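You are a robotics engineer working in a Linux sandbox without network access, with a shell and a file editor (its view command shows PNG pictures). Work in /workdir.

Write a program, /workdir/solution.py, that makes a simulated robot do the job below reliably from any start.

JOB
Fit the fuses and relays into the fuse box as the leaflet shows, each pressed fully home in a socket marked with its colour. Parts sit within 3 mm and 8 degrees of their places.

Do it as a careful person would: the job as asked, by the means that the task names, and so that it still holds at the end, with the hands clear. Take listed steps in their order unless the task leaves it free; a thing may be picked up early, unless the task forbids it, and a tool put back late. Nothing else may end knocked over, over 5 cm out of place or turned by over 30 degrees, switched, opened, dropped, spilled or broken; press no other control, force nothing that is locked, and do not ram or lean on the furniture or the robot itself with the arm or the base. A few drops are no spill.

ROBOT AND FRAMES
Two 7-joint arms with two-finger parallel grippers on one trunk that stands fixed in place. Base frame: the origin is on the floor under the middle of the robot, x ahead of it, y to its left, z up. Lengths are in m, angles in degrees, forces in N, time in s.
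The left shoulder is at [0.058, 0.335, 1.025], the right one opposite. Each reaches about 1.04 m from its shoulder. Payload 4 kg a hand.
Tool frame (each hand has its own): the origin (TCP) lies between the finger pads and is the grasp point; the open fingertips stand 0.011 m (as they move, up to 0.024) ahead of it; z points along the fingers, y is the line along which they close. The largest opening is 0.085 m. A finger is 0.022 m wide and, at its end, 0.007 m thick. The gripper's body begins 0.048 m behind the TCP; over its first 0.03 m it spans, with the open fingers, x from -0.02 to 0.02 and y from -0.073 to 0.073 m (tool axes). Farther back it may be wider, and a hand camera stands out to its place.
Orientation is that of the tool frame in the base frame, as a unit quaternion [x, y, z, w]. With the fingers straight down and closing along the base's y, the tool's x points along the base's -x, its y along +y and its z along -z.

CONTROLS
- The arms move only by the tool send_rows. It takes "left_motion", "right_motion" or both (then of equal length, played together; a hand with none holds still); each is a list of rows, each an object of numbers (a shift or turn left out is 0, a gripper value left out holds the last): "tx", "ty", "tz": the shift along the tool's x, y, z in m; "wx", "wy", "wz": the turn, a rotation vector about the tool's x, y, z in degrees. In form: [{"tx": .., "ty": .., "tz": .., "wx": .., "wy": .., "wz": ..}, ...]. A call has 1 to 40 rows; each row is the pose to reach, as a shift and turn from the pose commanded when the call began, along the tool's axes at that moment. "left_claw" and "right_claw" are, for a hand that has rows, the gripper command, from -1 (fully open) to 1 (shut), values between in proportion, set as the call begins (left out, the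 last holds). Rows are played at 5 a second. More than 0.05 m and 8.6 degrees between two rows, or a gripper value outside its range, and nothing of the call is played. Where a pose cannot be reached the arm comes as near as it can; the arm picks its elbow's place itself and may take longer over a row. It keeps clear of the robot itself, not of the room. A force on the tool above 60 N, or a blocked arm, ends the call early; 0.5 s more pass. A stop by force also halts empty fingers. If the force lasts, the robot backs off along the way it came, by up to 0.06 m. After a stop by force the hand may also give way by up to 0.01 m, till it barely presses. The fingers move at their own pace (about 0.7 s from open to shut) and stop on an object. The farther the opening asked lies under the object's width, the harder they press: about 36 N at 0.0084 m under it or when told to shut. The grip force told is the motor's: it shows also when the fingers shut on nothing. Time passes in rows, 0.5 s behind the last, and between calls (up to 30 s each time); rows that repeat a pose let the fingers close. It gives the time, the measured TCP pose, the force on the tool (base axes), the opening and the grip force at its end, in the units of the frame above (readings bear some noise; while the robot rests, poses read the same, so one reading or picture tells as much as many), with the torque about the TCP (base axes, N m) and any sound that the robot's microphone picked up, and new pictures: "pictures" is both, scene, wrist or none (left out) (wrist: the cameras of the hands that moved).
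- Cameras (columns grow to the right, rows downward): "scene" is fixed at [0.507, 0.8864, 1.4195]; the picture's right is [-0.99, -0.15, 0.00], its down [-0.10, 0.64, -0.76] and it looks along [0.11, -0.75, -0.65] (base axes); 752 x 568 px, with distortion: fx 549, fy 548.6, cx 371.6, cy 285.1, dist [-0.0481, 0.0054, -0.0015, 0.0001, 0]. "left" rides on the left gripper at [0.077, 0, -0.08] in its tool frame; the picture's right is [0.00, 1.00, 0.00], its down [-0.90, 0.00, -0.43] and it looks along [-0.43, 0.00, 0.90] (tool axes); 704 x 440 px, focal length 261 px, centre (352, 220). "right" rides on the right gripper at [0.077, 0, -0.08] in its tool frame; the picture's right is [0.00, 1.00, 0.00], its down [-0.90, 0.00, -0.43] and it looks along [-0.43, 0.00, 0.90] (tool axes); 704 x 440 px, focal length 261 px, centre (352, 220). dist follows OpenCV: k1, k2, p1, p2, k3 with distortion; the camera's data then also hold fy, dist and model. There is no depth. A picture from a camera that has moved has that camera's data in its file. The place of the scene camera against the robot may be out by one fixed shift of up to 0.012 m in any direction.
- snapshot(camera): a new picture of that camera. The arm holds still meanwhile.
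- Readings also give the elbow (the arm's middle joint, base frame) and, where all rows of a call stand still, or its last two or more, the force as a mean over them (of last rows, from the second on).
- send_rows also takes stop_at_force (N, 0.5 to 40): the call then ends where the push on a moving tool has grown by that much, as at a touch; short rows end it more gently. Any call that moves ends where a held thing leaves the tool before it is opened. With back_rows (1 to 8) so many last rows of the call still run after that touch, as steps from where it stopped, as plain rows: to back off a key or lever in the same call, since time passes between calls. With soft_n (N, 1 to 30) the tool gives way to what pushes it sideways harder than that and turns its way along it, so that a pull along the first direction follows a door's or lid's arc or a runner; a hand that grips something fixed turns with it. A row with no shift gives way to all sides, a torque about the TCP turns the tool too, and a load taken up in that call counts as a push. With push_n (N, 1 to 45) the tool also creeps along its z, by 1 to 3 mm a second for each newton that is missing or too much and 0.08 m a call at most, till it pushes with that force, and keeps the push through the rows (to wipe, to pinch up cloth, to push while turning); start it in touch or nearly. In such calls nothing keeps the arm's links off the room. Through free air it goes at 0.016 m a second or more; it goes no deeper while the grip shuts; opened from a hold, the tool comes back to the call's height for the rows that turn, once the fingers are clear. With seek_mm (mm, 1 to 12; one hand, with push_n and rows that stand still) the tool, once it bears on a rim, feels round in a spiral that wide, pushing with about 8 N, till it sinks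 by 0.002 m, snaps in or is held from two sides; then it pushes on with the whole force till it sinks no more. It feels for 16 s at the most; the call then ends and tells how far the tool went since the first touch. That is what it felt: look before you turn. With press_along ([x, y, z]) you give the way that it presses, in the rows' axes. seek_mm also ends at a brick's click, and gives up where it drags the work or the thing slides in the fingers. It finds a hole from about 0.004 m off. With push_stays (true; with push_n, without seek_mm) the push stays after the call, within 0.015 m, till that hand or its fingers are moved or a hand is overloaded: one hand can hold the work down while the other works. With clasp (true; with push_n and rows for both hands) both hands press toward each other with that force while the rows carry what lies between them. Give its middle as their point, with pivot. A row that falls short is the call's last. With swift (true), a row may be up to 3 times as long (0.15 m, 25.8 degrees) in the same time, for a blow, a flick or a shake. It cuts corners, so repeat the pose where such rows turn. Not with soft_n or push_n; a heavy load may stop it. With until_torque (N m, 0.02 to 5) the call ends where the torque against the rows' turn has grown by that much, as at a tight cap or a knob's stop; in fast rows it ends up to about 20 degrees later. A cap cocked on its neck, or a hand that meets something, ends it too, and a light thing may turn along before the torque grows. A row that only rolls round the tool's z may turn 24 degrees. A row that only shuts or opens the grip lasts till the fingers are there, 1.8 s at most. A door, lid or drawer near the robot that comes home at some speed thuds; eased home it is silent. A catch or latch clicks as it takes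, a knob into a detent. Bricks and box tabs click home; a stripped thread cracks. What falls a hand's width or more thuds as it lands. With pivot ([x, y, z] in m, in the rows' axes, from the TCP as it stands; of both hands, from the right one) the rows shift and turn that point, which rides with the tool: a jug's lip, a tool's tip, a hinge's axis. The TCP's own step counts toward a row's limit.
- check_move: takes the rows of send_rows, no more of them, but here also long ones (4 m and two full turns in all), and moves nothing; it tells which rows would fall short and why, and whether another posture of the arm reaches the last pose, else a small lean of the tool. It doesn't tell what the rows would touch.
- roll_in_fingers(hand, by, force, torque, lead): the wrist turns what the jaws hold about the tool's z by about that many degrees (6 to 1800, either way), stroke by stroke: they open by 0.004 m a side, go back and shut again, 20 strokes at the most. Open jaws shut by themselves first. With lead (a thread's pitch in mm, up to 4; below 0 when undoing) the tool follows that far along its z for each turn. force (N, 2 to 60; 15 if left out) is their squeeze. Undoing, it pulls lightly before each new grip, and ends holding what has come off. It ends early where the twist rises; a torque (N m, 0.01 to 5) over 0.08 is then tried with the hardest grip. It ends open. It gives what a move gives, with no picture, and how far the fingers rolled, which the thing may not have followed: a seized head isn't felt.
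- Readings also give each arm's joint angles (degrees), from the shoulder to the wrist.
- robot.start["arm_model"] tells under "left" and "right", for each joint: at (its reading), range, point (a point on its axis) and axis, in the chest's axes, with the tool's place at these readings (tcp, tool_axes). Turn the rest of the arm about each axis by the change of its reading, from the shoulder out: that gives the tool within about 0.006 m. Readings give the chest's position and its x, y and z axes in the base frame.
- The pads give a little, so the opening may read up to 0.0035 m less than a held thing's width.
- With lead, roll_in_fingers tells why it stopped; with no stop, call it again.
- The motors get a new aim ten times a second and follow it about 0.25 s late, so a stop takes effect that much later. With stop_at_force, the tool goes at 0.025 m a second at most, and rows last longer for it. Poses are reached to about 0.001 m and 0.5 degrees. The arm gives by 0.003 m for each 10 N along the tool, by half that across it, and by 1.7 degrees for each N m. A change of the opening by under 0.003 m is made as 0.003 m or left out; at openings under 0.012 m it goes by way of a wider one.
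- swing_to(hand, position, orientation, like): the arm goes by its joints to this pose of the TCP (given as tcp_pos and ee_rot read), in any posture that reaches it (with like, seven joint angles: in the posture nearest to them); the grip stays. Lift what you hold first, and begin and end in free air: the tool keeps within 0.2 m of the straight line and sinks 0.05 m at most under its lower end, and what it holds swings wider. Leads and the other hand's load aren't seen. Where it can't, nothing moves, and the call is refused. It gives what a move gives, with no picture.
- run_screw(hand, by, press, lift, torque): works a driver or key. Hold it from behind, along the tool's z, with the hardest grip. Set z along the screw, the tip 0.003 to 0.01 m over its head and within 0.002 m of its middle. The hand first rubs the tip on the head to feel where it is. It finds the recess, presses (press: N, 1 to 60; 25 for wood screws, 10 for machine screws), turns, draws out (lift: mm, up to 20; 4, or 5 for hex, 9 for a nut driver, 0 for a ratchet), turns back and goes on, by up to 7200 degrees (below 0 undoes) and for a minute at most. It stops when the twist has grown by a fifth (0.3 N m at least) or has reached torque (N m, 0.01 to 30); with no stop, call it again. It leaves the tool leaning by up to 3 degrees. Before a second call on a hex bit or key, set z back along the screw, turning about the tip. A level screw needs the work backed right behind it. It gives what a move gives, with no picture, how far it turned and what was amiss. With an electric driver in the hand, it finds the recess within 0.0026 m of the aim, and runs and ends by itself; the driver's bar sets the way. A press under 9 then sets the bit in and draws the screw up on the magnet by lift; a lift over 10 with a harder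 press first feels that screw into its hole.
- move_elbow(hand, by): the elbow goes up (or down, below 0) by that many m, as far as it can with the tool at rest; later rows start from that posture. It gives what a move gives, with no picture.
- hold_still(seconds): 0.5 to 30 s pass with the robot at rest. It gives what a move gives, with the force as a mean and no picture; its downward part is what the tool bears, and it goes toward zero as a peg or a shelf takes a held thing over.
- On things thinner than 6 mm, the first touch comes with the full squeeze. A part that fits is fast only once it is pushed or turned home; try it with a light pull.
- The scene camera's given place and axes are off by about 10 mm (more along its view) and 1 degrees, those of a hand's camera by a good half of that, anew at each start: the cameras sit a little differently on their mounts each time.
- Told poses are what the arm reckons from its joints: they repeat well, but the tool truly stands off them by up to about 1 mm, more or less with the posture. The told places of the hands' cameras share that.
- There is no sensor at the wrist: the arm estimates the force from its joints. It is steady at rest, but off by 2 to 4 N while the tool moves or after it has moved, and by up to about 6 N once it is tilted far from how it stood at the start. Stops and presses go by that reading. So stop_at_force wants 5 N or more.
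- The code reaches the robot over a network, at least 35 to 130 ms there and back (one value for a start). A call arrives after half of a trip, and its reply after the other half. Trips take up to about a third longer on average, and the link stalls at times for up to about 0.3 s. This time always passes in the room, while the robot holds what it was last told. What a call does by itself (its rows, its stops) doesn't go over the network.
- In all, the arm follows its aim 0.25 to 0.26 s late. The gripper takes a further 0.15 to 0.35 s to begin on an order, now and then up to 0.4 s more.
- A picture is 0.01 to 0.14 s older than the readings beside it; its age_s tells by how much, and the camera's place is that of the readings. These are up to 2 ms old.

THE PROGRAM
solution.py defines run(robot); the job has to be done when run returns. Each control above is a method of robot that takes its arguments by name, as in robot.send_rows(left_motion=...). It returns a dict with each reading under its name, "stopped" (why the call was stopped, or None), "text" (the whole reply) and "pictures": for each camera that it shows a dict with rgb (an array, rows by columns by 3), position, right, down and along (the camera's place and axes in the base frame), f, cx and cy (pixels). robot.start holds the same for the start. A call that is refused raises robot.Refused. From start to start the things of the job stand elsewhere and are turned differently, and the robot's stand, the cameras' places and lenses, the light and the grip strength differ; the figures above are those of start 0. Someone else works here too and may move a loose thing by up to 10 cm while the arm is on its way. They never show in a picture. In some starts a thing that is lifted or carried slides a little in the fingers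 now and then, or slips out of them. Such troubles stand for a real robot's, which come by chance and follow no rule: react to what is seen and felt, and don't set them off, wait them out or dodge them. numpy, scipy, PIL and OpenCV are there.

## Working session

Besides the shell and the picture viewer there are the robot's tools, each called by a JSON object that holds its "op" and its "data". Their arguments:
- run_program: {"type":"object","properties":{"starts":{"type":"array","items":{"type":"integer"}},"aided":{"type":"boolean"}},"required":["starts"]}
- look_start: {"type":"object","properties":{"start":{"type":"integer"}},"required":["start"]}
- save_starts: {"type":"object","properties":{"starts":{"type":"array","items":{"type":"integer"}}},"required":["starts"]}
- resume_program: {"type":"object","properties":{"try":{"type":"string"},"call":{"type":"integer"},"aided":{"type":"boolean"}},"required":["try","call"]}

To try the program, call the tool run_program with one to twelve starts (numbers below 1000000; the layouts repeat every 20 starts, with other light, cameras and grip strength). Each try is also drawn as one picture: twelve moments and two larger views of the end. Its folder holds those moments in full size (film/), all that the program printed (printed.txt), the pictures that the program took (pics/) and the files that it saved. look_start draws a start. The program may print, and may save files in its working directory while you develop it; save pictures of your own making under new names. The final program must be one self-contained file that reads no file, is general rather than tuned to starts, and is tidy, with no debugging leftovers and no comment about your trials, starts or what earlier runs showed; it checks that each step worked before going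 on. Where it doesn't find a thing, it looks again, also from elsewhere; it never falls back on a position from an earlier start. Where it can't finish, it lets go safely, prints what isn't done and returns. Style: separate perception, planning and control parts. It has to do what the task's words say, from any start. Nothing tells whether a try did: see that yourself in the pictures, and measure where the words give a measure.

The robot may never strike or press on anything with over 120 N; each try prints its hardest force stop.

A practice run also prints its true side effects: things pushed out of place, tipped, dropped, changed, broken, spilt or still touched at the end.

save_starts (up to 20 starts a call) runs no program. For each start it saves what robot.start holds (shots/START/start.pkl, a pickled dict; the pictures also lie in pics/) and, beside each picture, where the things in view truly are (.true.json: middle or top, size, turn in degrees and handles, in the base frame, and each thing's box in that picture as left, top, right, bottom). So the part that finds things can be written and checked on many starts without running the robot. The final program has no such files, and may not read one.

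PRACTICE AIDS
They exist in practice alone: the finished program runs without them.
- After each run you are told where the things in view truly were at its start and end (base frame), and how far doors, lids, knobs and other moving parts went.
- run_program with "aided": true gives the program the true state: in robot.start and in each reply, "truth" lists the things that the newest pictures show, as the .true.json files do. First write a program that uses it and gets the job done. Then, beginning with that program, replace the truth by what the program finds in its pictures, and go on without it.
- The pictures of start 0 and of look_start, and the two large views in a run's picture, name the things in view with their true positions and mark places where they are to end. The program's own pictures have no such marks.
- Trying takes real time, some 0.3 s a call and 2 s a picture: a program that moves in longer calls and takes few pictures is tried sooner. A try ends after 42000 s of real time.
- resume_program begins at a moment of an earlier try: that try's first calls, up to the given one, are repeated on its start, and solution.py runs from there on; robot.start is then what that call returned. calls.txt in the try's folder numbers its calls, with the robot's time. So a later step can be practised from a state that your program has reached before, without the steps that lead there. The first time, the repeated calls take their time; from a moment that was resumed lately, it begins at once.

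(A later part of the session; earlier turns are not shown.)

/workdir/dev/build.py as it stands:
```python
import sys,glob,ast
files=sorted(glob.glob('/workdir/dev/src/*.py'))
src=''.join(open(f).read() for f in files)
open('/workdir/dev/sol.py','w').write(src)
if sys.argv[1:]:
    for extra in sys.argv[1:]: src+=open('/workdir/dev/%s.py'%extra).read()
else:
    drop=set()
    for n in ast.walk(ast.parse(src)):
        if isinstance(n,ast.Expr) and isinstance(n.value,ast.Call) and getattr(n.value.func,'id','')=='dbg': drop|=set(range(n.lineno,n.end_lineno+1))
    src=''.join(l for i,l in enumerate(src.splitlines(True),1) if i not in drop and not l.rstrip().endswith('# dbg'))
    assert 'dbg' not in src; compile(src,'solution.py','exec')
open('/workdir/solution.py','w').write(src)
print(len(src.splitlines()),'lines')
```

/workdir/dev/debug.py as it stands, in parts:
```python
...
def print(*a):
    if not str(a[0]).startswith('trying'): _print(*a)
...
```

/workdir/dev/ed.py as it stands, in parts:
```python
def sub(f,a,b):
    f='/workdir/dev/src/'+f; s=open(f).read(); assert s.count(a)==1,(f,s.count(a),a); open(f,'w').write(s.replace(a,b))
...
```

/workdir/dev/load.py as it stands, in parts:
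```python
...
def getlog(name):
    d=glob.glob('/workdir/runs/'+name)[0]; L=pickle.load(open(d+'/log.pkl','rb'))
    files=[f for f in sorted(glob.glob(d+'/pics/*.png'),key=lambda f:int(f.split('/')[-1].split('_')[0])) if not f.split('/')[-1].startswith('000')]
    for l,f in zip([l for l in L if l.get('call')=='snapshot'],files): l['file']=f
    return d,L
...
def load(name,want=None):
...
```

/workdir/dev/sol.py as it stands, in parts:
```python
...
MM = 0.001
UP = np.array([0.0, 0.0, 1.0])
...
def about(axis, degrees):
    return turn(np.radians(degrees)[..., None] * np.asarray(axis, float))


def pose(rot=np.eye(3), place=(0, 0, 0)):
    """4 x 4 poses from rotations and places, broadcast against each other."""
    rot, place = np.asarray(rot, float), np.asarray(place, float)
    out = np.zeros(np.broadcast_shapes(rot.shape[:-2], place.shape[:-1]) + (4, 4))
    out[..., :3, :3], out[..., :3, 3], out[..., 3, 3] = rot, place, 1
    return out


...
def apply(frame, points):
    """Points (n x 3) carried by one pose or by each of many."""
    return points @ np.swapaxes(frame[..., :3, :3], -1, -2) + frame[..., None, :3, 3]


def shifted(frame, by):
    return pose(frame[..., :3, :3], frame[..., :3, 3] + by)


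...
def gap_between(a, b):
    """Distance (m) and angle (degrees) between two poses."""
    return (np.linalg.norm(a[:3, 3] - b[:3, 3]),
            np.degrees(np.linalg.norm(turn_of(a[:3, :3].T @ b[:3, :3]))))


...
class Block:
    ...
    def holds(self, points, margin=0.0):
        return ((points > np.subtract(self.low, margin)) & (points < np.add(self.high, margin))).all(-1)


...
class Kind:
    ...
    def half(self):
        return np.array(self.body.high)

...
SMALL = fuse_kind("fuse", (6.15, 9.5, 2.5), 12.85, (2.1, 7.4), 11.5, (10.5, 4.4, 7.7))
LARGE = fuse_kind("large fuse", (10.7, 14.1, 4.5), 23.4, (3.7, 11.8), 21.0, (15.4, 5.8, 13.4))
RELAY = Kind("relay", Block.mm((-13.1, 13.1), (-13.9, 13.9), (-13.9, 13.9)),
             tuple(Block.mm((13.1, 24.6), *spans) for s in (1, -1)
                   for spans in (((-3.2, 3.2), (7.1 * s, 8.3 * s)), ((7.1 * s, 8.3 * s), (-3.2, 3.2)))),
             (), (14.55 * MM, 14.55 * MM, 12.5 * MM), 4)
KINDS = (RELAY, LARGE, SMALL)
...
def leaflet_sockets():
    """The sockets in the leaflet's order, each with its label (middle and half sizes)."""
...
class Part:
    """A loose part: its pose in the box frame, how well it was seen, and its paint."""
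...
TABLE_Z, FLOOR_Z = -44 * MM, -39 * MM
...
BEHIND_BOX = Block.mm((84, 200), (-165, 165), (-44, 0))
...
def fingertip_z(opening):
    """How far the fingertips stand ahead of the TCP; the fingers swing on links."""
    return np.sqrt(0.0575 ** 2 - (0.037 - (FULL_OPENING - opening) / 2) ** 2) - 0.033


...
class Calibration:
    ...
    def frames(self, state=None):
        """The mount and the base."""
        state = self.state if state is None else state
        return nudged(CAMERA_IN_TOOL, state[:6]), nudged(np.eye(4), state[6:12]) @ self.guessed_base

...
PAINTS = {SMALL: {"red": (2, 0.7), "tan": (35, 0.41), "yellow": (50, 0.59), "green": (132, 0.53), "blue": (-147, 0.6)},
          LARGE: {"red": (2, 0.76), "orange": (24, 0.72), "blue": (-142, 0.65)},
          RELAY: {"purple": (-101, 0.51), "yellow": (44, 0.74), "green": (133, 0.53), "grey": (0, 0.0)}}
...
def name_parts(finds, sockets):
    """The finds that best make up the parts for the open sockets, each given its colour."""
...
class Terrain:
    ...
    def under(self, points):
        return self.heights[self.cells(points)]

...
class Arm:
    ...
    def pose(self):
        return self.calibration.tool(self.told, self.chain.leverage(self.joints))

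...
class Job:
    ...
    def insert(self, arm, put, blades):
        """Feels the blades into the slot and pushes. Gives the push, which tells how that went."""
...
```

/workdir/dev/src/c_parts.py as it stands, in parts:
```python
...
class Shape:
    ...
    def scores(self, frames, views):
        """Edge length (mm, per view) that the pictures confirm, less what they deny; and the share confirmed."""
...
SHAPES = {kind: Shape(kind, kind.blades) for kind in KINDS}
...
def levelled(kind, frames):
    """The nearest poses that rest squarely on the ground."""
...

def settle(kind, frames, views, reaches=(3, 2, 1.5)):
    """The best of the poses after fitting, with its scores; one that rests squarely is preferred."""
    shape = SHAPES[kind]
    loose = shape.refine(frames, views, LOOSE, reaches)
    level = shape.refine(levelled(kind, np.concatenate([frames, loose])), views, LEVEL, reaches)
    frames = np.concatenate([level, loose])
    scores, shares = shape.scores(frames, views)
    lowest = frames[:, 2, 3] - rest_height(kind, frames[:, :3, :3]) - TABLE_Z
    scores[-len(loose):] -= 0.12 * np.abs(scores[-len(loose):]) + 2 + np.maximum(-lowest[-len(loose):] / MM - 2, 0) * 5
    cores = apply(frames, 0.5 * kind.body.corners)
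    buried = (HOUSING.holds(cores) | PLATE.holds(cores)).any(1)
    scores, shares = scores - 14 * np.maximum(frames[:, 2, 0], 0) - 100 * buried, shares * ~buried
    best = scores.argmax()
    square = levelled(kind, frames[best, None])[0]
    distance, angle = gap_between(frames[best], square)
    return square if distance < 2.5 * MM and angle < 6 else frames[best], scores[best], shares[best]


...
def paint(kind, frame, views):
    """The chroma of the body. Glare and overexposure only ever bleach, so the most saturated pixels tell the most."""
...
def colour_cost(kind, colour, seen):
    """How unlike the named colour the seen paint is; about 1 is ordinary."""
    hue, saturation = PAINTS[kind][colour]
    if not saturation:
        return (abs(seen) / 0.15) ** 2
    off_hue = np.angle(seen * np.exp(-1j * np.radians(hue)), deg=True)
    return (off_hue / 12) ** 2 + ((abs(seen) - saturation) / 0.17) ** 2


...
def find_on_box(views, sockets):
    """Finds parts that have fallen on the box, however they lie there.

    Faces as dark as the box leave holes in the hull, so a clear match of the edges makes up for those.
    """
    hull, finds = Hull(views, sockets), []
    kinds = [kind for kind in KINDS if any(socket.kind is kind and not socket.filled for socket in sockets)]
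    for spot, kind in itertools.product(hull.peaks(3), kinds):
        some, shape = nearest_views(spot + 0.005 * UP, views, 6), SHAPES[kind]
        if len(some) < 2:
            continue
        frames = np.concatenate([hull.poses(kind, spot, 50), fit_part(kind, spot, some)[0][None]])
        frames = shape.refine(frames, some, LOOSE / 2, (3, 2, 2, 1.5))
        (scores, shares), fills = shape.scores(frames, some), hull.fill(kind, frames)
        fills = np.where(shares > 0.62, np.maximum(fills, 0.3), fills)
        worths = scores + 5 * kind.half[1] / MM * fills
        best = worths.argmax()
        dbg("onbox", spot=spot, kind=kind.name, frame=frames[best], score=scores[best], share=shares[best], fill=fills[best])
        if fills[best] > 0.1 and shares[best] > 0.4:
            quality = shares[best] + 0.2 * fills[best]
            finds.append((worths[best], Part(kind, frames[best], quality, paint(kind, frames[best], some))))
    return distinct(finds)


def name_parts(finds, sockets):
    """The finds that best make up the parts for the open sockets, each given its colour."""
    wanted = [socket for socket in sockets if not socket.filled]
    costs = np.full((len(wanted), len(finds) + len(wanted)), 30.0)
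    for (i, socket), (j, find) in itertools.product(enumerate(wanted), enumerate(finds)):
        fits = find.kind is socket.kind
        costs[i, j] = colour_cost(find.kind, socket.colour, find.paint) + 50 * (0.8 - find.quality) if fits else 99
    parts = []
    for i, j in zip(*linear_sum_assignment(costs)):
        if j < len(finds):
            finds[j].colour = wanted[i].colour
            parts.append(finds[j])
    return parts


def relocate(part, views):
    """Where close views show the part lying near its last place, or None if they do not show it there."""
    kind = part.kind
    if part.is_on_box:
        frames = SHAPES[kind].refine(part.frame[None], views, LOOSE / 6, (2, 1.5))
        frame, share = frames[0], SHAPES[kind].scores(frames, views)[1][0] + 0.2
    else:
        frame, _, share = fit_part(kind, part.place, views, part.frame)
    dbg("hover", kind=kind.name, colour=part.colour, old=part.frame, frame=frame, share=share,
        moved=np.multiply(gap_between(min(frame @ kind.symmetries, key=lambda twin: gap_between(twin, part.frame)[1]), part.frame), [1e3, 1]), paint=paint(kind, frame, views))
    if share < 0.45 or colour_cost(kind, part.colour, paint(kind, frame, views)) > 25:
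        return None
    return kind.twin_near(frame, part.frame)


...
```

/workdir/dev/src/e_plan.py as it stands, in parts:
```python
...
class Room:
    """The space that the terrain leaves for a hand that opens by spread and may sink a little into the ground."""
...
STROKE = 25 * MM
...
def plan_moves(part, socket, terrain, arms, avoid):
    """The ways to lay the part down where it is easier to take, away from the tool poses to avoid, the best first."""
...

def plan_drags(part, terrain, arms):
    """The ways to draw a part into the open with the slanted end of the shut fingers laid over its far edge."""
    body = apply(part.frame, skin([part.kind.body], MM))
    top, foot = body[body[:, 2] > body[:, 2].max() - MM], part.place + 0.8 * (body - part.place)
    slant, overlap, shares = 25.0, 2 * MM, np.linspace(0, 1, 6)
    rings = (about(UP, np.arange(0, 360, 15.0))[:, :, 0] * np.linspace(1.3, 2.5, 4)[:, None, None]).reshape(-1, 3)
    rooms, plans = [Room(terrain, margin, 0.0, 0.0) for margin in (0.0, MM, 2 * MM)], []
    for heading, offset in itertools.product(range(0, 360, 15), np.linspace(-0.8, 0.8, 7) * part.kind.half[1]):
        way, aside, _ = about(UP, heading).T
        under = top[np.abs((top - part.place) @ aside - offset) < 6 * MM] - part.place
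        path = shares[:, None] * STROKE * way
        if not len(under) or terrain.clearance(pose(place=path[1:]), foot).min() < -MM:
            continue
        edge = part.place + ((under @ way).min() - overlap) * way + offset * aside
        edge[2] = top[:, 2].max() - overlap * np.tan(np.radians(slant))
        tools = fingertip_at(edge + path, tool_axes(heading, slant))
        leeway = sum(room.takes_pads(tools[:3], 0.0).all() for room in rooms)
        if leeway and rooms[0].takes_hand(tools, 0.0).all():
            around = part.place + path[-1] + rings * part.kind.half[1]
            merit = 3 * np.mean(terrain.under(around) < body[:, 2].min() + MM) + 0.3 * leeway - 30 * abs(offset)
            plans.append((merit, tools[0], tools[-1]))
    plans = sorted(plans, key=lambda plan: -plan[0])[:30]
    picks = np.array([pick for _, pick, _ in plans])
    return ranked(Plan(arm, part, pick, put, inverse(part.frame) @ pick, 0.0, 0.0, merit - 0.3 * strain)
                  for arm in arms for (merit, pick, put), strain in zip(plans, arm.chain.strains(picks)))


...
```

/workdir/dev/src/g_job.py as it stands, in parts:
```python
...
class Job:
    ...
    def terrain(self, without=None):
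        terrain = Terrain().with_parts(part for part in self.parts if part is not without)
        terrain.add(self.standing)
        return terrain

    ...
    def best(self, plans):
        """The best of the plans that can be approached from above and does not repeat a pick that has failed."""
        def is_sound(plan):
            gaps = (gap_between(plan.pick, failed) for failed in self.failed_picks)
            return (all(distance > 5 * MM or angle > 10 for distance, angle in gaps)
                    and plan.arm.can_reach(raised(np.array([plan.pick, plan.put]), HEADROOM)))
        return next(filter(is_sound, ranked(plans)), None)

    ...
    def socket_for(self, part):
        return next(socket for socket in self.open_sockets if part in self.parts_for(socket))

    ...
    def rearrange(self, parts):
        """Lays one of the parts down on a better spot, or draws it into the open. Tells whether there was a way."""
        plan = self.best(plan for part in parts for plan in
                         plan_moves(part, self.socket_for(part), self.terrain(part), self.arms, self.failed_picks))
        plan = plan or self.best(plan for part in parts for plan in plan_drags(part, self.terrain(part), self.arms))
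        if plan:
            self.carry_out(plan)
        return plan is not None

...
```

```bash
cd /workdir && cat dev/load.py && cat > dev/paints.py <<'EOF'
import sys; sys.path.insert(0,'/workdir/dev')
from load import *
from collections import defaultdict
D=defaultdict(list)
for d in sorted(sum((glob.glob('/workdir/runs/'+p) for p in sys.argv[1:]),[])):
    name=d.split('/')[-1]; L=getlog(name)[1]
    first=[l for l in L if l.get('tag')=='parts'][0]
    for k,f,q,p,c in first['parts']: D[k,c,'s'].append(p)
    for l in L:
        if l.get('tag')=='hover' and l['share']>0.6: D[l['kind'],l['colour'],'h'].append(l['paint'])
for k in sorted(D):
    v=np.array(D[k]); K=[x for x in KINDS if x.name==k[0]][0]; hue,sat=PAINTS[K][k[1]]
    off=np.angle(v*np.exp(-1j*np.radians(hue)),deg=True)
    print(k,len(v),'sat',sat,np.percentile(abs(v),[0,5,50,95,100]).round(2),'hue off',np.percentile(off,[0,5,50,95,100]).round(0))
EOF
export OMP_NUM_THREADS=1 OPENBLAS_NUM_THREADS=1; python3 dev/paints.py '02[012]_*'
```

```text
import sys,pickle,glob,json,time; sys.path.insert(0,'/workdir/dev')
from sol import *
import sol
sol.dbg=lambda *a,**k:None
np.set_printoptions(suppress=True,linewidth=180,precision=1)
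def getlog(name):
    d=glob.glob('/workdir/runs/'+name)[0]; L=pickle.load(open(d+'/log.pkl','rb'))
    files=[f for f in sorted(glob.glob(d+'/pics/*.png'),key=lambda f:int(f.split('/')[-1].split('_')[0])) if not f.split('/')[-1].startswith('000')]
    for l,f in zip([l for l in L if l.get('call')=='snapshot'],files): l['file']=f
    return d,L
class Fake:
    def __init__(s,start): s.start=start
    def snapshot(s,camera):
        p=dict(s.l['reply']['pictures'][camera]); p['rgb']=cv2.imread(s.l['file'])[...,::-1].copy(); return {'pictures':{camera:p}}
def load(name,want=None):
    d,L=getlog(name); fake=Fake(L[0]['reply']); job=Job(fake); arms={a.hand:a for a in job.arms}
    def old(a,mount,base):
        a.calibration=Calibration(base); d=inverse(CAMERA_IN_TOOL)@mount; a.calibration.state[:6]=np.r_[d[:3,3],turn_of(d[:3,:3])]; a.chain.base=base; a.mask_margin=3
    def new(l):
        a=arms[l['hand']]; a.calibration.state=l['state']; a.calibration.guessed_base=l['guessed']; a.chain.base=a.calibration.frames()[1]; a.mask_margin=3
    for l in L:
        if l.get('tag')=='calibrated': old(arms[l['hand']],l['mount'],l['base'])
    seen=set()
    for l in L:
        if l.get('tag')=='learn' and l['state'].any() and l['hand'] not in seen: new(l); seen.add(l['hand'])
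    V=[]
    for i,l in enumerate(L):
        if l.get('tag')=='learn' and l['state'].any(): new(l)
        if l.get('call') in('send_rows','swing_to','hold_still'):
            for a in arms.values():
                if a.hand+'_motion' in l['args'] or l['args'].get('hand')==a.hand: a.reading=l['reply']
        if l.get('call')=='snapshot' and 'file' in l and (want is None or l['n'] in want):
            fake.l=l; a=arms[l['args']['camera']]; v=a.look(); v.tag=L[i+1].get('tag') if i+1<len(L) else None; v.hand=a.hand; v.n=l['n']; v.tool=a.pose; v.opening=a.opening; V.append(v)
    return job,V
NAMES={'ten amp fuse':(SMALL,'red'),'fifteen amp fuse':(SMALL,'blue'),'five amp fuse':(SMALL,'tan'),'twenty amp fuse':(SMALL,'yellow'),'thirty amp fuse':(SMALL,'green'),'large forty amp fuse':(LARGE,'orange'),'large sixty amp fuse':(LARGE,'blue'),'large fifty amp fuse':(LARGE,'red'),'horn relay':(RELAY,'grey'),'fan relay':(RELAY,'green'),'fog relay':(RELAY,'yellow'),'pump relay':(RELAY,'purple')}
def truth(start,base):
    T={}
    for cam in('scene','left','right'):
        for t in json.load(open(f'/workdir/shots/{start%20}/pics/000_{cam}.true.json'))['things']:
            if t['name'] in NAMES: T[(t['name'],tuple(np.round(t['centre'],2)))]=t
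    return [dict(kind=NAMES[t['name']][0],colour=NAMES[t['name']][1],c=apply(base,np.array([t['centre']]))[0],yaw=t['yaw'],tilt=t.get('tilt',0)) for t in T.values()]
def crop(v,p,r=0.03,size=200):
    u=v.project(p); d=(p-v.camera[:3,3])@v.camera[:3,2]; k=size/(2*r/d*v.focal)
    M=np.array([[k,0,size/2-k*u[0]],[0,k,size/2-k*u[1]]])
    return cv2.warpAffine(v.rgb,M,(size,size),flags=cv2.INTER_CUBIC),M
def draw(im,M,v,kind,frame,col=(255,0,255)):
    for b in (kind.body,)+kind.blades:
        u=v.project(apply(frame,b.corners))@M[:,:2].T+M[:,2]
        if b is kind.body:
            for i in range(8):
                for k in(1,2,4):
                    if i&k==0: cv2.line(im,tuple(np.int32(u[i]*16)),tuple(np.int32(u[i|k]*16)),col,1,cv2.LINE_AA,4)
        else: cv2.polylines(im,[cv2.convexHull(np.int32(u*16))],True,(0,255,255),1,cv2.LINE_AA,4)
def sheet(ims,cols,out='/tmp/m.png'):
    ims=list(ims)
    while len(ims)%cols: ims.append(np.zeros_like(ims[0]))
    cv2.imwrite(out,np.vstack([np.hstack(ims[i:i+cols]) for i in range(0,len(ims),cols)])[...,::-1])
def label(im,t): cv2.putText(im,t,(2,12),0,0.42,(0,0,0),3); cv2.putText(im,t,(2,12),0,0.42,(255,255,0),1); return im
('fuse', 'blue', 'h') 102 sat 0.6 [0.2 0.3 0.5 0.7 0.7] hue off [-11.  -6.  -1.   4.   8.]
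('fuse', 'blue', 's') 60 sat 0.6 [0.5 0.5 0.6 0.7 0.7] hue off [-11.  -9.  -2.   6.   8.]
('fuse', 'green', 'h') 113 sat 0.53 [0.1 0.2 0.5 0.6 0.6] hue off [-15.  -7.  -2.   1.   3.]
('fuse', 'green', 's') 60 sat 0.53 [0.4 0.4 0.5 0.6 0.6] hue off [-14.  -3.   0.   2.   3.]
('fuse', 'red', 'h') 117 sat 0.7 [0.3 0.4 0.7 0.8 0.9] hue off [-1. -1. -1.  1.  3.]
('fuse', 'red', 's') 60 sat 0.7 [0.6 0.6 0.7 0.8 0.8] hue off [-2. -1. -0.  0.  3.]
('fuse', 'tan', 'h') 104 sat 0.41 [0.2 0.2 0.4 0.5 0.6] hue off [-4. -1.  5.  8. 12.]
('fuse', 'tan', 's') 60 sat 0.41 [0.3 0.3 0.4 0.5 0.5] hue off [-6. -3.  0.  6.  9.]
('fuse', 'yellow', 'h') 119 sat 0.59 [0.2 0.4 0.6 0.7 0.7] hue off [-7. -5.  1.  7. 11.]
('fuse', 'yellow', 's') 60 sat 0.59 [0.5 0.5 0.6 0.7 0.8] hue off [-5. -4. -2.  6.  8.]
('large fuse', 'blue', 'h') 64 sat 0.65 [0.3 0.4 0.6 0.7 0.7] hue off [-13. -11.  -7.  -1.   2.]
('large fuse', 'blue', 's') 30 sat 0.65 [0.4 0.5 0.6 0.7 0.7] hue off [-15. -11.  -3.   3.   3.]
('large fuse', 'orange', 'h') 105 sat 0.72 [0.2 0.5 0.6 0.8 0.8] hue off [-10.  -4.   3.  13.  18.]
('large fuse', 'orange', 's') 60 sat 0.72 [0.6 0.6 0.7 0.8 0.8] hue off [-8. -7. -3.  8. 17.]
('large fuse', 'red', 'h') 66 sat 0.76 [0.4 0.5 0.7 0.8 0.8] hue off [-2. -1. -0.  1.  2.]
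('large fuse', 'red', 's') 30 sat 0.76 [0.6 0.7 0.8 0.8 0.8] hue off [-2. -2. -1.  0.  1.]
('relay', 'green', 'h') 44 sat 0.53 [0.3 0.3 0.5 0.5 0.5] hue off [-11.  -4.  -1.   1.   1.]
('relay', 'green', 's') 30 sat 0.53 [0.5 0.5 0.5 0.6 0.6] hue off [-17. -12.  -1.   1.   2.]
('relay', 'grey', 'h') 43 sat 0.0 [0.  0.  0.  0.1 0.1] hue off [-138. -132.  -67.   44.   49.]
('relay', 'grey', 's') 30 sat 0.0 [0.  0.  0.  0.1 0.2] hue off [-139. -130.   -7.   48.  180.]
('relay', 'purple', 'h') 57 sat 0.51 [0.3 0.3 0.4 0.5 0.6] hue off [-5. -1.  2.  6. 10.]
('relay', 'purple', 's') 30 sat 0.51 [0.3 0.4 0.5 0.6 0.6] hue off [-1. -1.  1.  7.  9.]
('relay', 'yellow', 'h') 39 sat 0.74 [0.5 0.5 0.7 0.7 0.7] hue off [-4. -2.  4.  7.  9.]
('relay', 'yellow', 's') 30 sat 0.74 [0.7 0.7 0.8 0.8 0.8] hue off [-3. -3. -0.  2.  2.]
```

```bash
cd /workdir && cp -r dev/src dev/src_022 && cat dev/ed.py && cat > /tmp/e1.py <<'EOF'
import sys; sys.path.insert(0,'/workdir/dev')
from ed import *
sub('c_parts.py','''def settle(kind, frames, views, reaches=(3, 2, 1.5)):''','''def squared(kind, frame):
    """The pose that rests squarely on the ground if that is close to the frame, else the frame itself."""
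    square = levelled(kind, frame[None])[0]
    distance, angle = gap_between(frame, square)
    return square if distance < 2.5 * MM and angle < 6 else frame


def settle(kind, frames, views, reaches=(3, 2, 1.5)):''')
sub('c_parts.py','''    square = levelled(kind, frames[best, None])[0]
    distance, angle = gap_between(frames[best], square)
    return square if distance < 2.5 * MM and angle < 6 else frames[best], scores[best], shares[best]
''','''    return squared(kind, frames[best]), scores[best], shares[best]
''')
sub('c_parts.py','''    return (off_hue / 12) ** 2 + ((abs(seen) - saturation) / 0.17) ** 2
''','''    return (off_hue / 12) ** 2 + (np.log((abs(seen) + 0.01) / saturation) / 0.33) ** 2
''')
sub('c_parts.py','''            quality = shares[best] + 0.2 * fills[best]
            finds.append((worths[best], Part(kind, frames[best], quality, paint(kind, frames[best], some))))
''','''            frame, quality = squared(kind, frames[best]), shares[best] + 0.2 * fills[best]
            finds.append((worths[best], Part(kind, frame, quality, paint(kind, frame, some))))
''')
sub('c_parts.py','''    """The finds that best make up the parts for the open sockets, each given its colour."""
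    wanted = [socket for socket in sockets if not socket.filled]
    costs = np.full((len(wanted), len(finds) + len(wanted)), 30.0)
    for (i, socket), (j, find) in itertools.product(enumerate(wanted), enumerate(finds)):
        fits = find.kind is socket.kind
        costs[i, j] = colour_cost(find.kind, socket.colour, find.paint) + 50 * (0.8 - find.quality) if fits else 99
    parts = []
    for i, j in zip(*linear_sum_assignment(costs)):
        if j < len(finds):
            finds[j].colour = wanted[i].colour
            parts.append(finds[j])
    return parts
''','''    """The finds that best make up the parts for the open sockets. The clearest have first call on their colours."""
    wanted = [socket for socket in sockets if not socket.filled]
    unlike, quality = np.full((len(wanted), len(finds)), np.inf), np.array([find.quality for find in finds])
    for (i, socket), (j, find) in itertools.product(enumerate(wanted), enumerate(finds)):
        if find.kind is socket.kind:
            unlike[i, j] = colour_cost(find.kind, socket.colour, find.paint)
    going_without = np.full((len(wanted), len(wanted)), 30.0)
    chosen = linear_sum_assignment(np.hstack([unlike + 50 * (0.8 - quality), going_without]))[1]
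    chosen = chosen[chosen < len(finds)]
    for i, j in zip(*linear_sum_assignment((unlike * np.clip(quality - 0.4, 0.05, 0.3) ** 2)[:, chosen])):
        finds[chosen[j]].colour = wanted[i].colour
    return [finds[j] for j in chosen]
''')
sub('c_parts.py','''        frame, share = frames[0], SHAPES[kind].scores(frames, views)[1][0] + 0.2
''','''        frame, share = squared(kind, frames[0]), SHAPES[kind].scores(frames, views)[1][0] + 0.2
''')
sub('e_plan.py','''def plan_drags(part, terrain, arms):
    """The ways to draw a part into the open with the slanted end of the shut fingers laid over its far edge."""
''','''def plan_drags(part, terrain, arms, avoid):
    """The ways to draw a part into the open with the slanted end of the shut fingers laid over its far edge.

    It should end neither behind the box nor back under one of the tool poses to avoid.
    """
''')
sub('e_plan.py','''            around = part.place + path[-1] + rings * part.kind.half[1]
            merit = 3 * np.mean(terrain.under(around) < body[:, 2].min() + MM) + 0.3 * leeway - 30 * abs(offset)
            plans.append((merit, tools[0], tools[-1]))
''','''            end = part.place + path[-1]
            open_share = np.mean(terrain.under(end + rings * part.kind.half[1]) < body[:, 2].min() + MM)
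            bad_end = (BEHIND_BOX.holds(np.array([*end[:2], FLOOR_Z]), 5 * MM)
                       or any(np.linalg.norm(tip - end) < 0.7 * STROKE for tip in tips))
            plans.append((3 * open_share + 0.3 * leeway - 30 * abs(offset) - 2 * bad_end, tools[0], tools[-1]))
''')
sub('e_plan.py','''    rooms, plans = [Room(terrain, margin, 0.0, 0.0) for margin in (0.0, MM, 2 * MM)], []
''','''    rooms, plans = [Room(terrain, margin, 0.0, 0.0) for margin in (0.0, MM, 2 * MM)], []
    tips = [apply(tool, fingertip_z(0) * UP[None])[0] for tool in avoid]
''')
sub('g_job.py','''        plan = self.best(plan for part in parts for plan in
                         plan_moves(part, self.socket_for(part), self.terrain(part), self.arms, self.failed_picks))
        plan = plan or self.best(plan for part in parts for plan in plan_drags(part, self.terrain(part), self.arms))
''','''        plan = self.best(plan for part in parts for plan in
                         plan_moves(part, self.socket_for(part), self.terrain(part), self.arms, self.failed_picks))
        plan = plan or self.best(plan for part in parts for plan in
                                 plan_drags(part, self.terrain(part), self.arms, self.failed_picks))
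''')
EOF
python3 /tmp/e1.py && python3 dev/build.py && python3 dev/lint.py
cat > /tmp/hc.py <<'EOF'
import sys; sys.path.insert(0,'/workdir/dev')
from load import *
R=[]
for d in sorted(sum((glob.glob('/workdir/runs/'+p) for p in sys.argv[1:]),[])):
    name=d.split('/')[-1]; L=getlog(name)[1]
    for l in L:
        if l.get('tag')=='hover' and l['share']>0.45:
            K=[x for x in KINDS if x.name==l['kind']][0]
            R.append((colour_cost(K,l['colour'],l['paint']),name,l['n'],l['kind'],l['colour'],round(abs(l['paint']),3),round(np.angle(l['paint'],deg=True)),round(l['share'],2)))
R.sort(reverse=True)
for r in R[:25]: print('%.1f'%r[0],*r[1:])
print(len(R))
EOF
export OMP_NUM_THREADS=1 OPENBLAS_NUM_THREADS=1; python3 /tmp/hc.py '02[0123]_*'
```

```text
def sub(f,a,b):
    f='/workdir/dev/src/'+f; s=open(f).read(); assert s.count(a)==1,(f,s.count(a),a); open(f,'w').write(s.replace(a,b))
def cut(f,a,b,new):
    """replace from the start of a up to (not including) b; b=None: to the end"""
    f='/workdir/dev/src/'+f; s=open(f).read(); assert s.count(a)==1,(f,s.count(a),a); i=s.index(a); j=len(s) if b is None else s.index(b,i+1)
    open(f,'w').write(s[:i]+new+s[j:])
2387 lines
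207.4 023_start513 1696 fuse blue 0.098 14 0.56
165.7 023_start505 812 fuse red 0.0 0 0.48
77.2 023_start505 1054 fuse green 0.41 27 0.82
43.7 023_start513 1689 fuse blue 0.058 -144 0.57
15.6 020_start204 755 fuse green 0.136 124 0.72
14.0 020_start204 446 large fuse orange 0.223 42 0.69
9.4 023_start511 1085 fuse tan 0.142 42 0.74
8.0 023_start505 892 fuse red 0.265 3 0.72
7.7 021_start316 948 fuse blue 0.23 -145 0.72
7.4 021_start317 707 fuse green 0.219 120 0.77
7.2 020_start200 817 fuse yellow 0.237 55 0.79
6.6 021_start317 595 fuse green 0.228 122 0.75
6.5 021_start303 809 fuse tan 0.174 45 0.73
6.5 022_start412 866 fuse red 0.294 5 0.83
6.1 023_start501 707 fuse tan 0.173 40 0.75
6.1 023_start501 1286 fuse green 0.227 128 0.78
6.0 020_start213 831 fuse blue 0.257 -147 0.72
6.0 022_start414 474 large fuse blue 0.283 -147 0.78
5.9 020_start213 653 fuse blue 0.258 -147 0.78
5.6 021_start307 740 fuse green 0.237 127 0.77
5.5 023_start501 1386 fuse yellow 0.262 51 0.8
5.5 021_start316 840 fuse green 0.24 125 0.72
5.4 020_start204 394 large fuse orange 0.396 42 0.79
5.2 022_start412 539 fuse tan 0.191 43 0.73
5.1 023_start501 1378 fuse yellow 0.27 51 0.76
1276
```

```bash
cd /workdir && python3 - <<'EOF'
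import sys; sys.path.insert(0,'/workdir/dev')
from ed import *
sub('c_parts.py','paint(kind, frame, views)) > 25:','paint(kind, frame, views)) > 36:')
EOF
python3 dev/build.py debug; export OMP_NUM_THREADS=1 OPENBLAS_NUM_THREADS=1
(timeout 570 python3 dev/fin.py '021_*' > /tmp/f1.txt 2>&1 &  timeout 570 python3 dev/fin.py '022_*' > /tmp/f2.txt 2>&1; wait); cat /tmp/f1.txt /tmp/f2.txt
```

```text
2451 lines
21_start300 18 of 20 minq 0.58 | blue fuse +63 (q0.75 vs 0.53 at [-152.0, -203.0, -29.0]) blue fuse +64 (q0.77 vs 0.53 at [-152.0, -203.0, -29.0])
21_start301 18 of 24 minq 0.56 | tan fuse +10 (q0.65 vs 0.53 at [-154.0, -24.0, -29.0]) tan fuse +11 (q0.67 vs 0.53 at [-154.0, -24.0, -29.0])
21_start302 18 of 22 minq 0.66 | tan fuse +14 (q0.72 vs 0.47 at [77.0, -403.0, -29.0]) yellow fuse +15 (q0.76 vs 0.47 at [77.0, -403.0, -29.0])
21_start303 18 of 21 minq 0.57 | red fuse +18 (q0.76 vs 0.47 at [108.0, -279.0, -30.0]) red fuse +21 (q0.82 vs 0.47 at [108.0, -279.0, -30.0])
21_start306 18 of 20 minq 0.56 | orange large fuse +48 (q0.68 vs 0.49 at [-152.0, -189.0, -25.0]) orange large fuse +48 (q0.67 vs 0.49 at [-152.0, -189.0, -25.0])
21_start307 18 of 27 minq 0.61 | blue fuse +11 (q0.73 vs 0.50 at [-152.0, -124.0, -29.0]) blue fuse +15 (q0.80 vs 0.50 at [-152.0, -124.0, -29.0])
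21_start309 18 of 23 minq 0.60 MISS red large fuse [ -56. -398.  -34.] got [] | tan fuse +19 (q0.74 vs 0.50 at [-10.0, -215.0, -31.0]) tan fuse +21 (q0.80 vs 0.50 at [-10.0, -215.0, -31.0])
21_start310 18 of 21 minq 0.68 | orange large fuse +27 (q0.80 vs 0.47 at [-155.0, -394.0, -25.0]) orange large fuse +28 (q0.82 vs 0.47 at [-155.0, -394.0, -25.0])
21_start316 18 of 24 minq 0.66 | tan fuse +10 (q0.69 vs 0.48 at [-153.0, -25.0, -26.0]) tan fuse +14 (q0.76 vs 0.48 at [-153.0, -25.0, -26.0])
21_start317 18 of 22 minq 0.67 | orange large fuse +15 (q0.70 vs 0.45 at [-157.0, -405.0, -29.0]) orange large fuse +20 (q0.78 vs 0.45 at [-157.0, -405.0, -29.0])
22_start404 18 of 23 minq 0.62 | tan fuse +40 (q0.71 vs 0.47 at [-156.0, 400.0, -30.0]) tan fuse +42 (q0.75 vs 0.47 at [-156.0, 400.0, -30.0])
22_start405 18 of 21 minq 0.64 | tan fuse +43 (q0.80 vs 0.47 at [35.0, 195.0, -27.0]) tan fuse +43 (q0.81 vs 0.47 at [35.0, 195.0, -27.0])
22_start408 18 of 25 minq 0.55 | tan fuse +16 (q0.77 vs 0.48 at [-158.0, -248.0, -29.0]) tan fuse +19 (q0.84 vs 0.48 at [-158.0, -248.0, -29.0])
22_start411 18 of 23 minq 0.69 | orange large fuse +15 (q0.73 vs 0.52 at [-157.0, -274.0, -26.0]) orange large fuse +21 (q0.83 vs 0.52 at [-157.0, -274.0, -26.0])
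22_start412 18 of 19 minq 0.59 | blue fuse +43 (q0.70 vs 0.49 at [176.0, 397.0, -34.0]) blue fuse +50 (q0.83 vs 0.49 at [176.0, 397.0, -34.0])
22_start413 18 of 24 minq 0.62 | tan fuse +17 (q0.77 vs 0.51 at [-153.0, -392.0, -29.0]) tan fuse +19 (q0.81 vs 0.51 at [-153.0, -392.0, -29.0])
22_start414 18 of 25 minq 0.65 | orange large fuse +20 (q0.76 vs 0.46 at [-155.0, -358.0, -25.0]) orange large fuse +23 (q0.83 vs 0.46 at [-155.0, -358.0, -25.0])
22_start415 18 of 23 minq 0.59 | orange large fuse +15 (q0.74 vs 0.49 at [-159.0, 56.0, -26.0]) red large fuse +18 (q0.69 vs 0.49 at [-159.0, 56.0, -26.0])
22_start418 18 of 22 minq 0.59 | blue fuse +27 (q0.77 vs 0.68 at [40.0, -92.0, 3.0]) blue fuse +28 (q0.80 vs 0.68 at [40.0, -92.0, 3.0])
22_start419 18 of 26 minq 0.63 | tan fuse +21 (q0.71 vs 0.66 at [14.0, -190.0, -31.0]) tan fuse +24 (q0.76 vs 0.66 at [14.0, -190.0, -31.0])
```

```bash
cd /workdir && cat dev/src/f_arm.py; cat dev/stress.py 2>/dev/null | head -80; ls dev
```

```text
# ======================================================================================
# Control: one arm
# ======================================================================================

ROW_KEYS = ("tx", "ty", "tz", "wx", "wy", "wz")
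STIFFNESS = 1500.0
HOVER = 0.04
BERTH = 0.028


class Hitch(Exception):
    """A step did not go as planned; the job recovers and tries again."""


class Arm:
    """One arm with its hand and camera. Poses and forces are in the box frame; load is what it holds (tool frame)."""

    def __init__(self, robot, hand, base):
        self.robot, self.hand, self.side = robot, hand, HANDS[hand]
        self.chain = Chain(robot.start, hand, base)
        self.calibration, self.mask_margin = Calibration(base), 20
        self.other = None
        self.reading = robot.start
        self.load = NO_POINTS

    def read(self, name):
        return np.array(self.reading[f"{self.hand}_{name}"])

    @property
    def told(self):
        """The tool's pose in the robot's base frame."""
        return pose(Rotation.from_quat(self.read("ee_rot")).as_matrix(), self.read("tcp_pos"))

    @property
    def pose(self):
        return self.calibration.tool(self.told, self.chain.leverage(self.joints))

    @property
    def mount(self):
        return self.calibration.frames()[0]

    @property
    def joints(self):
        return np.radians(self.read("joint angles"))

    @property
    def opening(self):
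        return float(self.read("opening"))

    @property
    def force(self):
        return self.chain.base[:3, :3] @ self.read("wrist_force")

    @property
    def heard_snap(self):
        return any(sound in str(self.reading.get("heard")) for sound in ("snap", "click"))

    @property
    def rest(self):
        return self.chain.base @ pose(tool_axes(-25 * self.side, 20), [0.42, 0.5 * self.side, 0.98])

    @property
    def is_at_rest(self):
        return gap_between(self.pose, self.rest)[0] < 0.02

    def rows(self, path, origin=None):
        """Rows toward the poses. Taken from the measured pose, they also make up for the arm's last miss."""
        steps = inverse(self.pose if origin is None else origin) @ np.array(path)
        values = np.hstack([steps[:, :3, 3], np.degrees(unwound(turn_of(steps[:, :3, :3])))])
        return {f"{self.hand}_motion": [dict(zip(ROW_KEYS, row)) for row in values.tolist()]}

    def call(self, control, **arguments):
        try:
            return getattr(self.robot, control)(**arguments)
        except self.robot.Refused as refusal:
            raise Hitch(f"the {self.hand} arm refused: {refusal}") from refusal

    def send(self, path, opening=None, origin=None, **options):
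        """One call along the path; an opening of 0 grips. Tells why it was stopped, if it was."""
        if opening is not None:
            options[f"{self.hand}_claw"] = float(np.clip(1 - 2 * opening / FULL_OPENING, -1, 1))
        self.reading = self.call("send_rows", **self.rows(path, origin), **options)
        return self.reading["stopped"]

    def glide(self, goal, step=0.015, **options):
        return self.send(straight_path(self.pose, goal, step), **options)

    def set_fingers(self, opening):
        """Opens or shuts the fingers and waits until they are there or hold something."""
        for _ in range(4):
            self.send([self.pose] * 3, opening)
            if abs(self.opening - opening) < MM or self.opening > opening and self.read("grasp_force") > 15:
                return

    def tug(self, origin=None):
        """Pulls lightly upward. Tells whether the hand came free; if not, it lets up again."""
        start = self.pose
        self.send([raised(start, height * MM) for height in (2.5, 5, 5)], origin=origin)
        dbg("note", text="tug%.1f" % ((self.pose[2, 3] - start[2, 3]) * 1e3))
        if self.pose[2, 3] - start[2, 3] > 1.8 * MM:
            return True
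        self.send([self.pose] * 2, origin=raised(start, 5 * MM))
        return False

    def play(self, path, opening=None):
        """Follows a path through free air, in as many calls as it takes."""
        while len(path):
            turned = np.array([gap_between(self.pose, p)[1] for p in path[:40]])
            count = int(np.argmax(np.r_[turned, 180] > 165))
            stopped = self.send(path[:count], opening)
            if stopped or gap_between(self.pose, path[count - 1])[0] > 0.012:
                raise Hitch(f"the {self.hand} arm did not get where it was sent ({stopped or 'out of reach'})")
            path = [*straight_path(self.pose, path[count]), *path[count + 1:]] if count < len(path) else []

    def lean_on(self, force):
        """Has the robot itself press down with that force, yielding sideways. This goes beyond what a Push gives."""
        self.send([self.pose] * 18, push_n=force, soft_n=1, press_along=(-UP @ self.pose[:3, :3]).tolist())

    def reaches(self, path):
        """Asks the robot whether the arm can follow the path."""
        some = np.array(path)[::-1][::len(path) // 40 + 1][::-1]
        try:
            return "fall short" not in self.call("check_move", **self.rows(some))["text"]
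        except Hitch:
            return False

    def travel(self, goal, terrain, opening=None, then=()):
        """Goes to the goal over everything in the way, in a posture that also reaches the poses in then."""
        wide, goals = terrain.widened(BERTH), np.array([goal, *then])
        if not self.can_reach(goals):
            raise Hitch(f"the {self.hand} arm does not reach there")
        self.raise_elbow(beyond=50)
        if self.try_routes(goals, wide, opening, make_room=True):
            return
        if self.raise_elbow(beyond=10) and self.try_routes(goals, wide, opening, make_room=True):
            return
        self.change_posture(goal, wide)
        if not self.try_routes(goals, wide, opening, make_room=True):
            raise Hitch(f"there is no way for the {self.hand} arm")

    def try_routes(self, goals, wide, opening=None, make_room=False):
        """Goes to the first of the goals if there is a way; with make_room the other arm may be sent out of it."""
        widths = {round(width / MM) for width in (self.opening, opening) if width is not None}
        cloud = np.vstack([self.load] + [hand_cloud(width) for width in widths])
        for path, trail in itertools.islice(routes(self.chain, self.joints, self.pose, goals, wide, cloud), 5):
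            if make_room and not self.passes(trail):
                make_room = False
                self.other.retire(wide)
            if self.passes(trail) and self.reaches([*path, *goals[1:]]):
                self.play(path, opening)
                return True
        return False

    def passes(self, trail):
        return arms_apart(self.chain, trail, self.other.chain, self.other.joints).min() > 0.012

    def retire(self, wide):
        """Goes to its own side of the table, if there is a way."""
        if not self.is_at_rest and not self.try_routes(self.rest[None], wide):
            self.raise_elbow(beyond=10)
            self.try_routes(self.rest[None], wide)

    def raise_elbow(self, beyond):
        """Brings the elbow back up if it has swung down by more than that many degrees. Tells whether it had."""
        if self.chain.swivel(self.joints) < beyond:
            return False
        dbg("note", text=f"ELBOW{self.hand[0]}{self.chain.swivel(self.joints):.0f}")
        self.reading = self.call("move_elbow", hand=self.hand, by=0.3)
        return True

    def change_posture(self, goal, wide):
        """Swings, high over the tray, into the posture that suits the goal."""
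        self.other.retire(wide)
        near, high = (pose(end[:3, :3], [min(end[0, 3], -0.06), end[1, 3], 0.18]) for end in (self.pose, goal))
        if not self.try_routes(near[None], wide):
            self.glide(raised(self.pose, max(0.18 - self.pose[2, 3], 0)), 0.04)
        like = self.chain.follow([straight_path(goal, high)], self.chain.postures(goal[None])[0])[0][0][-1]
        told = inverse(self.chain.base) @ self.chain.forward(like[None])[0][0]
        dbg("swing", hand=self.hand, goal=goal)
        self.reading = self.call("swing_to", hand=self.hand, position=told[:3, 3].tolist(),
                                 orientation=Rotation.from_matrix(told[:3, :3]).as_quat().tolist(),
                                 like=np.degrees(like).tolist())

    def sight(self, edges):
        return Sight(self.told, self.chain.leverage(self.joints), edges)

    def learn(self, sights, opening=None):
        self.calibration.learn(sights, opening)
        self.chain.base = self.calibration.frames()[1]
        dbg("learn", hand=self.hand, state=self.calibration.state, guessed=self.calibration.guessed_base)

    def move_box(self, box):
        """Takes the box's newly found pose as the box frame."""
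        self.calibration.guessed_base = inverse(box) @ self.calibration.guessed_base
        self.calibration.allow_for_creep(3 * MM)
        self.chain.base = self.calibration.frames()[1]
        dbg("learn", hand=self.hand, state=self.calibration.state, guessed=self.calibration.guessed_base)

    def can_reach(self, goal):
        return bool(np.isfinite(self.chain.strains(goal)).all())

    def look(self):
        """A view from the hand's camera, with both hands and the other arm masked out."""
        view = View(self.call("snapshot", camera=self.hand)["pictures"][self.hand], self.pose @ self.mount)
        pads, links = finger_solids(self.opening)
        view.hide(pads, self.pose, self.mask_margin)
        view.hide(links + HAND_BODY[:1], self.pose, self.mask_margin + 4)
        view.hide(sum(finger_solids(self.other.opening), HAND_BODY), self.other.pose, self.mask_margin + 3)
        middles, radii = self.other.chain.spheres(self.other.joints[None])
        limbs = np.linalg.norm(middles[0] - self.other.pose[:3, 3], axis=1) > 0.2
        view.hide_spheres(middles[0, limbs], radii[limbs])
        return view


class Push:
    """Presses an arm's tool straight down against the arm's own springiness, and lets up again at the end.

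    It keeps the tool's orientation and gives way sideways, so that the tray is not shoved.
    """

    def __init__(self, arm):
        self.arm, self.start, self.aim, self.idle = arm, arm.pose, arm.pose, arm.force
        self.snapped, self.hardest = False, 0.0

    def __enter__(self):
        return self

    def __exit__(self, *_):
        if self.aim is not None:
            self.arm.send(straight_path(self.aim, self.arm.pose, 0.015), origin=self.aim)

    @property
    def force(self):
        return self.arm.force - self.idle

    @property
    def sunk(self):
        return self.start[2, 3] - self.arm.pose[2, 3]

    def deeper(self, by, sway=0.0):
        """Aims lower; with sway, it then rubs to and fro along the box's x so that the blades find their slot."""
        aside = 0.8 * self.force * [1, 1, 0] / STIFFNESS * (self.force[2] > 5)
        rot = self.start[:3, :3] @ self.arm.pose[:3, :3].T @ self.aim[:3, :3]
        origin, self.aim = self.aim, pose(rot, self.aim[:3, 3] + aside - by * UP)
        rubs = [shifted(self.aim, [share * sway, 0, 0]) for share in (-0.5, -1, -1, -0.3, 0.4, 1, 1, 0.4, 0) if sway]
        stopped = self.arm.send([*straight_path(origin, self.aim, 3 * MM), *rubs], origin=origin)
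        self.snapped, self.hardest = self.snapped or self.arm.heard_snap, max(self.hardest, self.force[2])
        dbg("push", sunk=self.sunk, force=self.force, off=(self.arm.pose - self.start)[:3, 3] * 1e3,
            turn=gap_between(self.arm.pose, self.start)[1], snapped=self.snapped, sway=sway)
        if stopped:
            self.aim = None

    def home(self, depth, lead_in=-np.inf):
        """Pushes ever harder until the part snaps in, it is stopped or at its limit, or the tool has sunk by depth.

        The limit is low as long as the tool has not sunk by lead_in.
        """
        for _ in range(16):
            limit = 47 if self.sunk > lead_in else 18
            if self.snapped or self.aim is None or self.force[2] > limit or self.sunk > depth:
                break
            self.deeper(4 * MM)


# ---- stress wrapper: forced drops over the box and weak pushes
_MAX = 60
_rng = np.random.default_rng(int(_tm.time() * 1e3) % 2 ** 31)
_dropped = set()
_fit, _home, _keep = Job.fit, Push.home, _Spy._keep
def _stress_fit(self, socket):
    plan = self.in_hand; arm = plan.arm
    if socket not in _dropped and _rng.random() < {RELAY: 0.25, LARGE: 0.45, SMALL: 0.6}[socket.kind] and len(self.parts) + 1 == len(self.open_sockets) and not any(p.is_on_box for p in self.parts):
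        _dropped.add(socket)
        goal = shifted(plan.put, [*_rng.uniform(-0.025, 0.025, 2), socket.kind.blade_length + HOVER + _rng.uniform(0, 0.02)])
        arm.travel(goal, self.terrain())
        arm.set_fingers(arm.opening + 0.02); arm.set_fingers(0.0)
        dbg('note', text='DROPPED')
        self.check_hold()
    _dropped.add(socket)
    _fit(self, socket)
def _stress_home(self, depth, lead_in=-np.inf):
    if _rng.random() > (0.2 if lead_in > 0 else 0.4): return _home(self, depth, lead_in)
    dbg('note', text='WEAK')
    for _ in range(5):
        if self.snapped or self.aim is None or self.force[2] > 9 or self.sunk > depth: break
        self.deeper(2.5 * MM)
def _stress_keep(s, name, kw, r):
    _keep(s, name, kw, r)
    if _N[0] > 1700 and name == 'snapshot': raise SystemExit
Job.fit, Push.home, _Spy._keep = _stress_fit, _stress_home, _stress_keep
aims.py
ba.py
ba0.pkl
bad.sh
base.py
bite.py
build.py
cache
cache.py
cam.py
creep.py
debug.py
dump.py
ed.py
ev.py
evs.py
exp1.py
fin.py
floor.py
g0.py
heldev.py
heldset.py
hov.py
hov2.py
kin.py
kinsim.py
labs.py
lint.py
load.py
mont.py
onbox.py
paints.py
pl.py
plall.sh
pp.py
show.py
shuts.py
snaps.py
sol.py
src
src_014
src_021
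src_022
stats.py
stress.py
tops.py
tops2.py
```

```bash
cd /workdir && export OMP_NUM_THREADS=1 OPENBLAS_NUM_THREADS=1; python3 - <<'EOF'
import sys; sys.path.insert(0,'/workdir/dev')
from load import *
d,L=getlog('021_start309')
first=[l for l in L if l.get('tag')=='parts'][0]
for k,f,q,p,c in first['parts']:
    if k=='large fuse': print('then',k,c,(f[:3,3]*1e3).round(),round(q,2))
for k,f,q,p,c in pickle.load(open('/workdir/dev/cache/9.pkl','rb'))['parts']:
    if k=='large fuse': print('now ',k,c,(f[:3,3]*1e3).round(),round(q,2))
for l in L:
    if l.get('tag')=='hover' and l['kind']=='large fuse' and l['colour']=='red': print(l['n'],(l['frame'][:3,3]*1e3).round(),l['share'])
EOF
cat runs/021_start309/printed.txt | head -20; tail -5 solution.py; python3 dev/kinsim.py 0 9 2>&1 | tail -8
```

```text
then large fuse red [ -48. -398.  -34.] 0.66
then large fuse orange [  33. -328.  -34.] 0.71
then large fuse orange [  63. -255.  -34.] 0.81
then large fuse blue [-174. -185.  -39.] 0.68
now  large fuse red [ -48. -398.  -34.] 0.66
now  large fuse orange [  33. -328.  -34.] 0.71
now  large fuse orange [  63. -255.  -34.] 0.81
now  large fuse blue [-174. -185.  -39.] 0.68
284 [ -48. -398.  -34.] 0.7594923269300107
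302 [  84. -360.  -34.] 0.7786792876246902
calls 984 cpu 89 wall 1727 hitches 0
    except SystemExit: print('too many hitches')
    except Exception: print(_tb.format_exc()[-900:])
    finally:
        _pk.dump(_LOG, open('log.pkl', 'wb'))
        print('calls', _N[0], 'cpu %.0f' % _tm.process_time(), 'wall %.0f' % (_tm.time() - _LOG[0]['wall']), 'hitches', sum(l.get('tag') == 'hitch' for l in _LOG))
start 0 cpu 47 calls 559 rows 2899 moves 14 drags 0 swings 0 elbows 8 nowatch 0 short 0 hitches []
start 9 cpu 47 calls 557 rows 2884 moves 14 drags 0 swings 1 elbows 14 nowatch 2 short 0 hitches []
```

```bash
cd /workdir && export OMP_NUM_THREADS=1 OPENBLAS_NUM_THREADS=1; python3 - <<'EOF'
import sys; sys.path.insert(0,'/workdir/dev')
from load import *
S=leaflet_sockets()
print(name_parts([],S))
mk=lambda kind,h,s,q:Part(kind,np.eye(4),q,s*np.exp(1j*np.radians(h)))
for s in S: s.filled=True
print(name_parts([mk(SMALL,35,.4,.8)],S), name_parts([],S))
for s in S: s.filled=not(s.kind is SMALL and s.step==5 and s.colour in('tan','yellow'))
for F in ([mk(SMALL,42,.48,.8),mk(SMALL,30,.08,.5)],[mk(SMALL,42,.48,.8),mk(SMALL,33,.4,.5)],[mk(SMALL,50,.6,.8),mk(SMALL,38,.45,.6),mk(RELAY,38,.45,.9)],[mk(LARGE,50,.6,.8)]):
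    print([(str(p),p.quality) for p in name_parts(F,S)])
job,V=load('022_start404',want=set())
for s in job.sockets: s.filled=s.step<5
p=Part(SMALL,pose(about(UP,10),[-0.027,0.03,0.0025]),0.8,0j,'tan')
p2=Part(SMALL,pose(about(UP,10),[0.065,0.0,0.0025]),0.8,0j,'tan')
for part in (p,p2):
    job.parts=[part]; avoid=[]
    for k in range(4):
        P=plan_drags(part,job.terrain(part),job.arms,avoid)
        if not P: print('none'); break
        way=(P[0].put-P[0].pick)[:3,3]; print((part.place*1e3).round(),(way*1e3).round(),round(P[0].merit,2),len(P))
        avoid.append(P[0].pick); part.frame=shifted(part.frame,way)
EOF
sed -i 's/{RELAY: 0.25, LARGE: 0.45, SMALL: 0.6}/{RELAY: 0.05, LARGE: 0.2, SMALL: 0.3}/; s/_N\[0\] > 1700/_N[0] > 2200/' dev/stress.py; python3 dev/build.py debug stress
```

```text
[]
[] []
[('tan fuse', 0.8)]
[('yellow fuse', 0.8), ('tan fuse', 0.5)]
[('yellow fuse', 0.8), ('tan fuse', 0.6)]
[]
[-27.  30.   2.] [ 0. 25.  0.] 3.33 11
[-27.  55.   2.] [ 0. 25.  0.] 3.33 11
[-27.  80.   2.] [ 0. 25.  0.] 3.26 9
[-27. 105.   2.] [ 0. 25.  0.] 3.76 11
none
2479 lines
```

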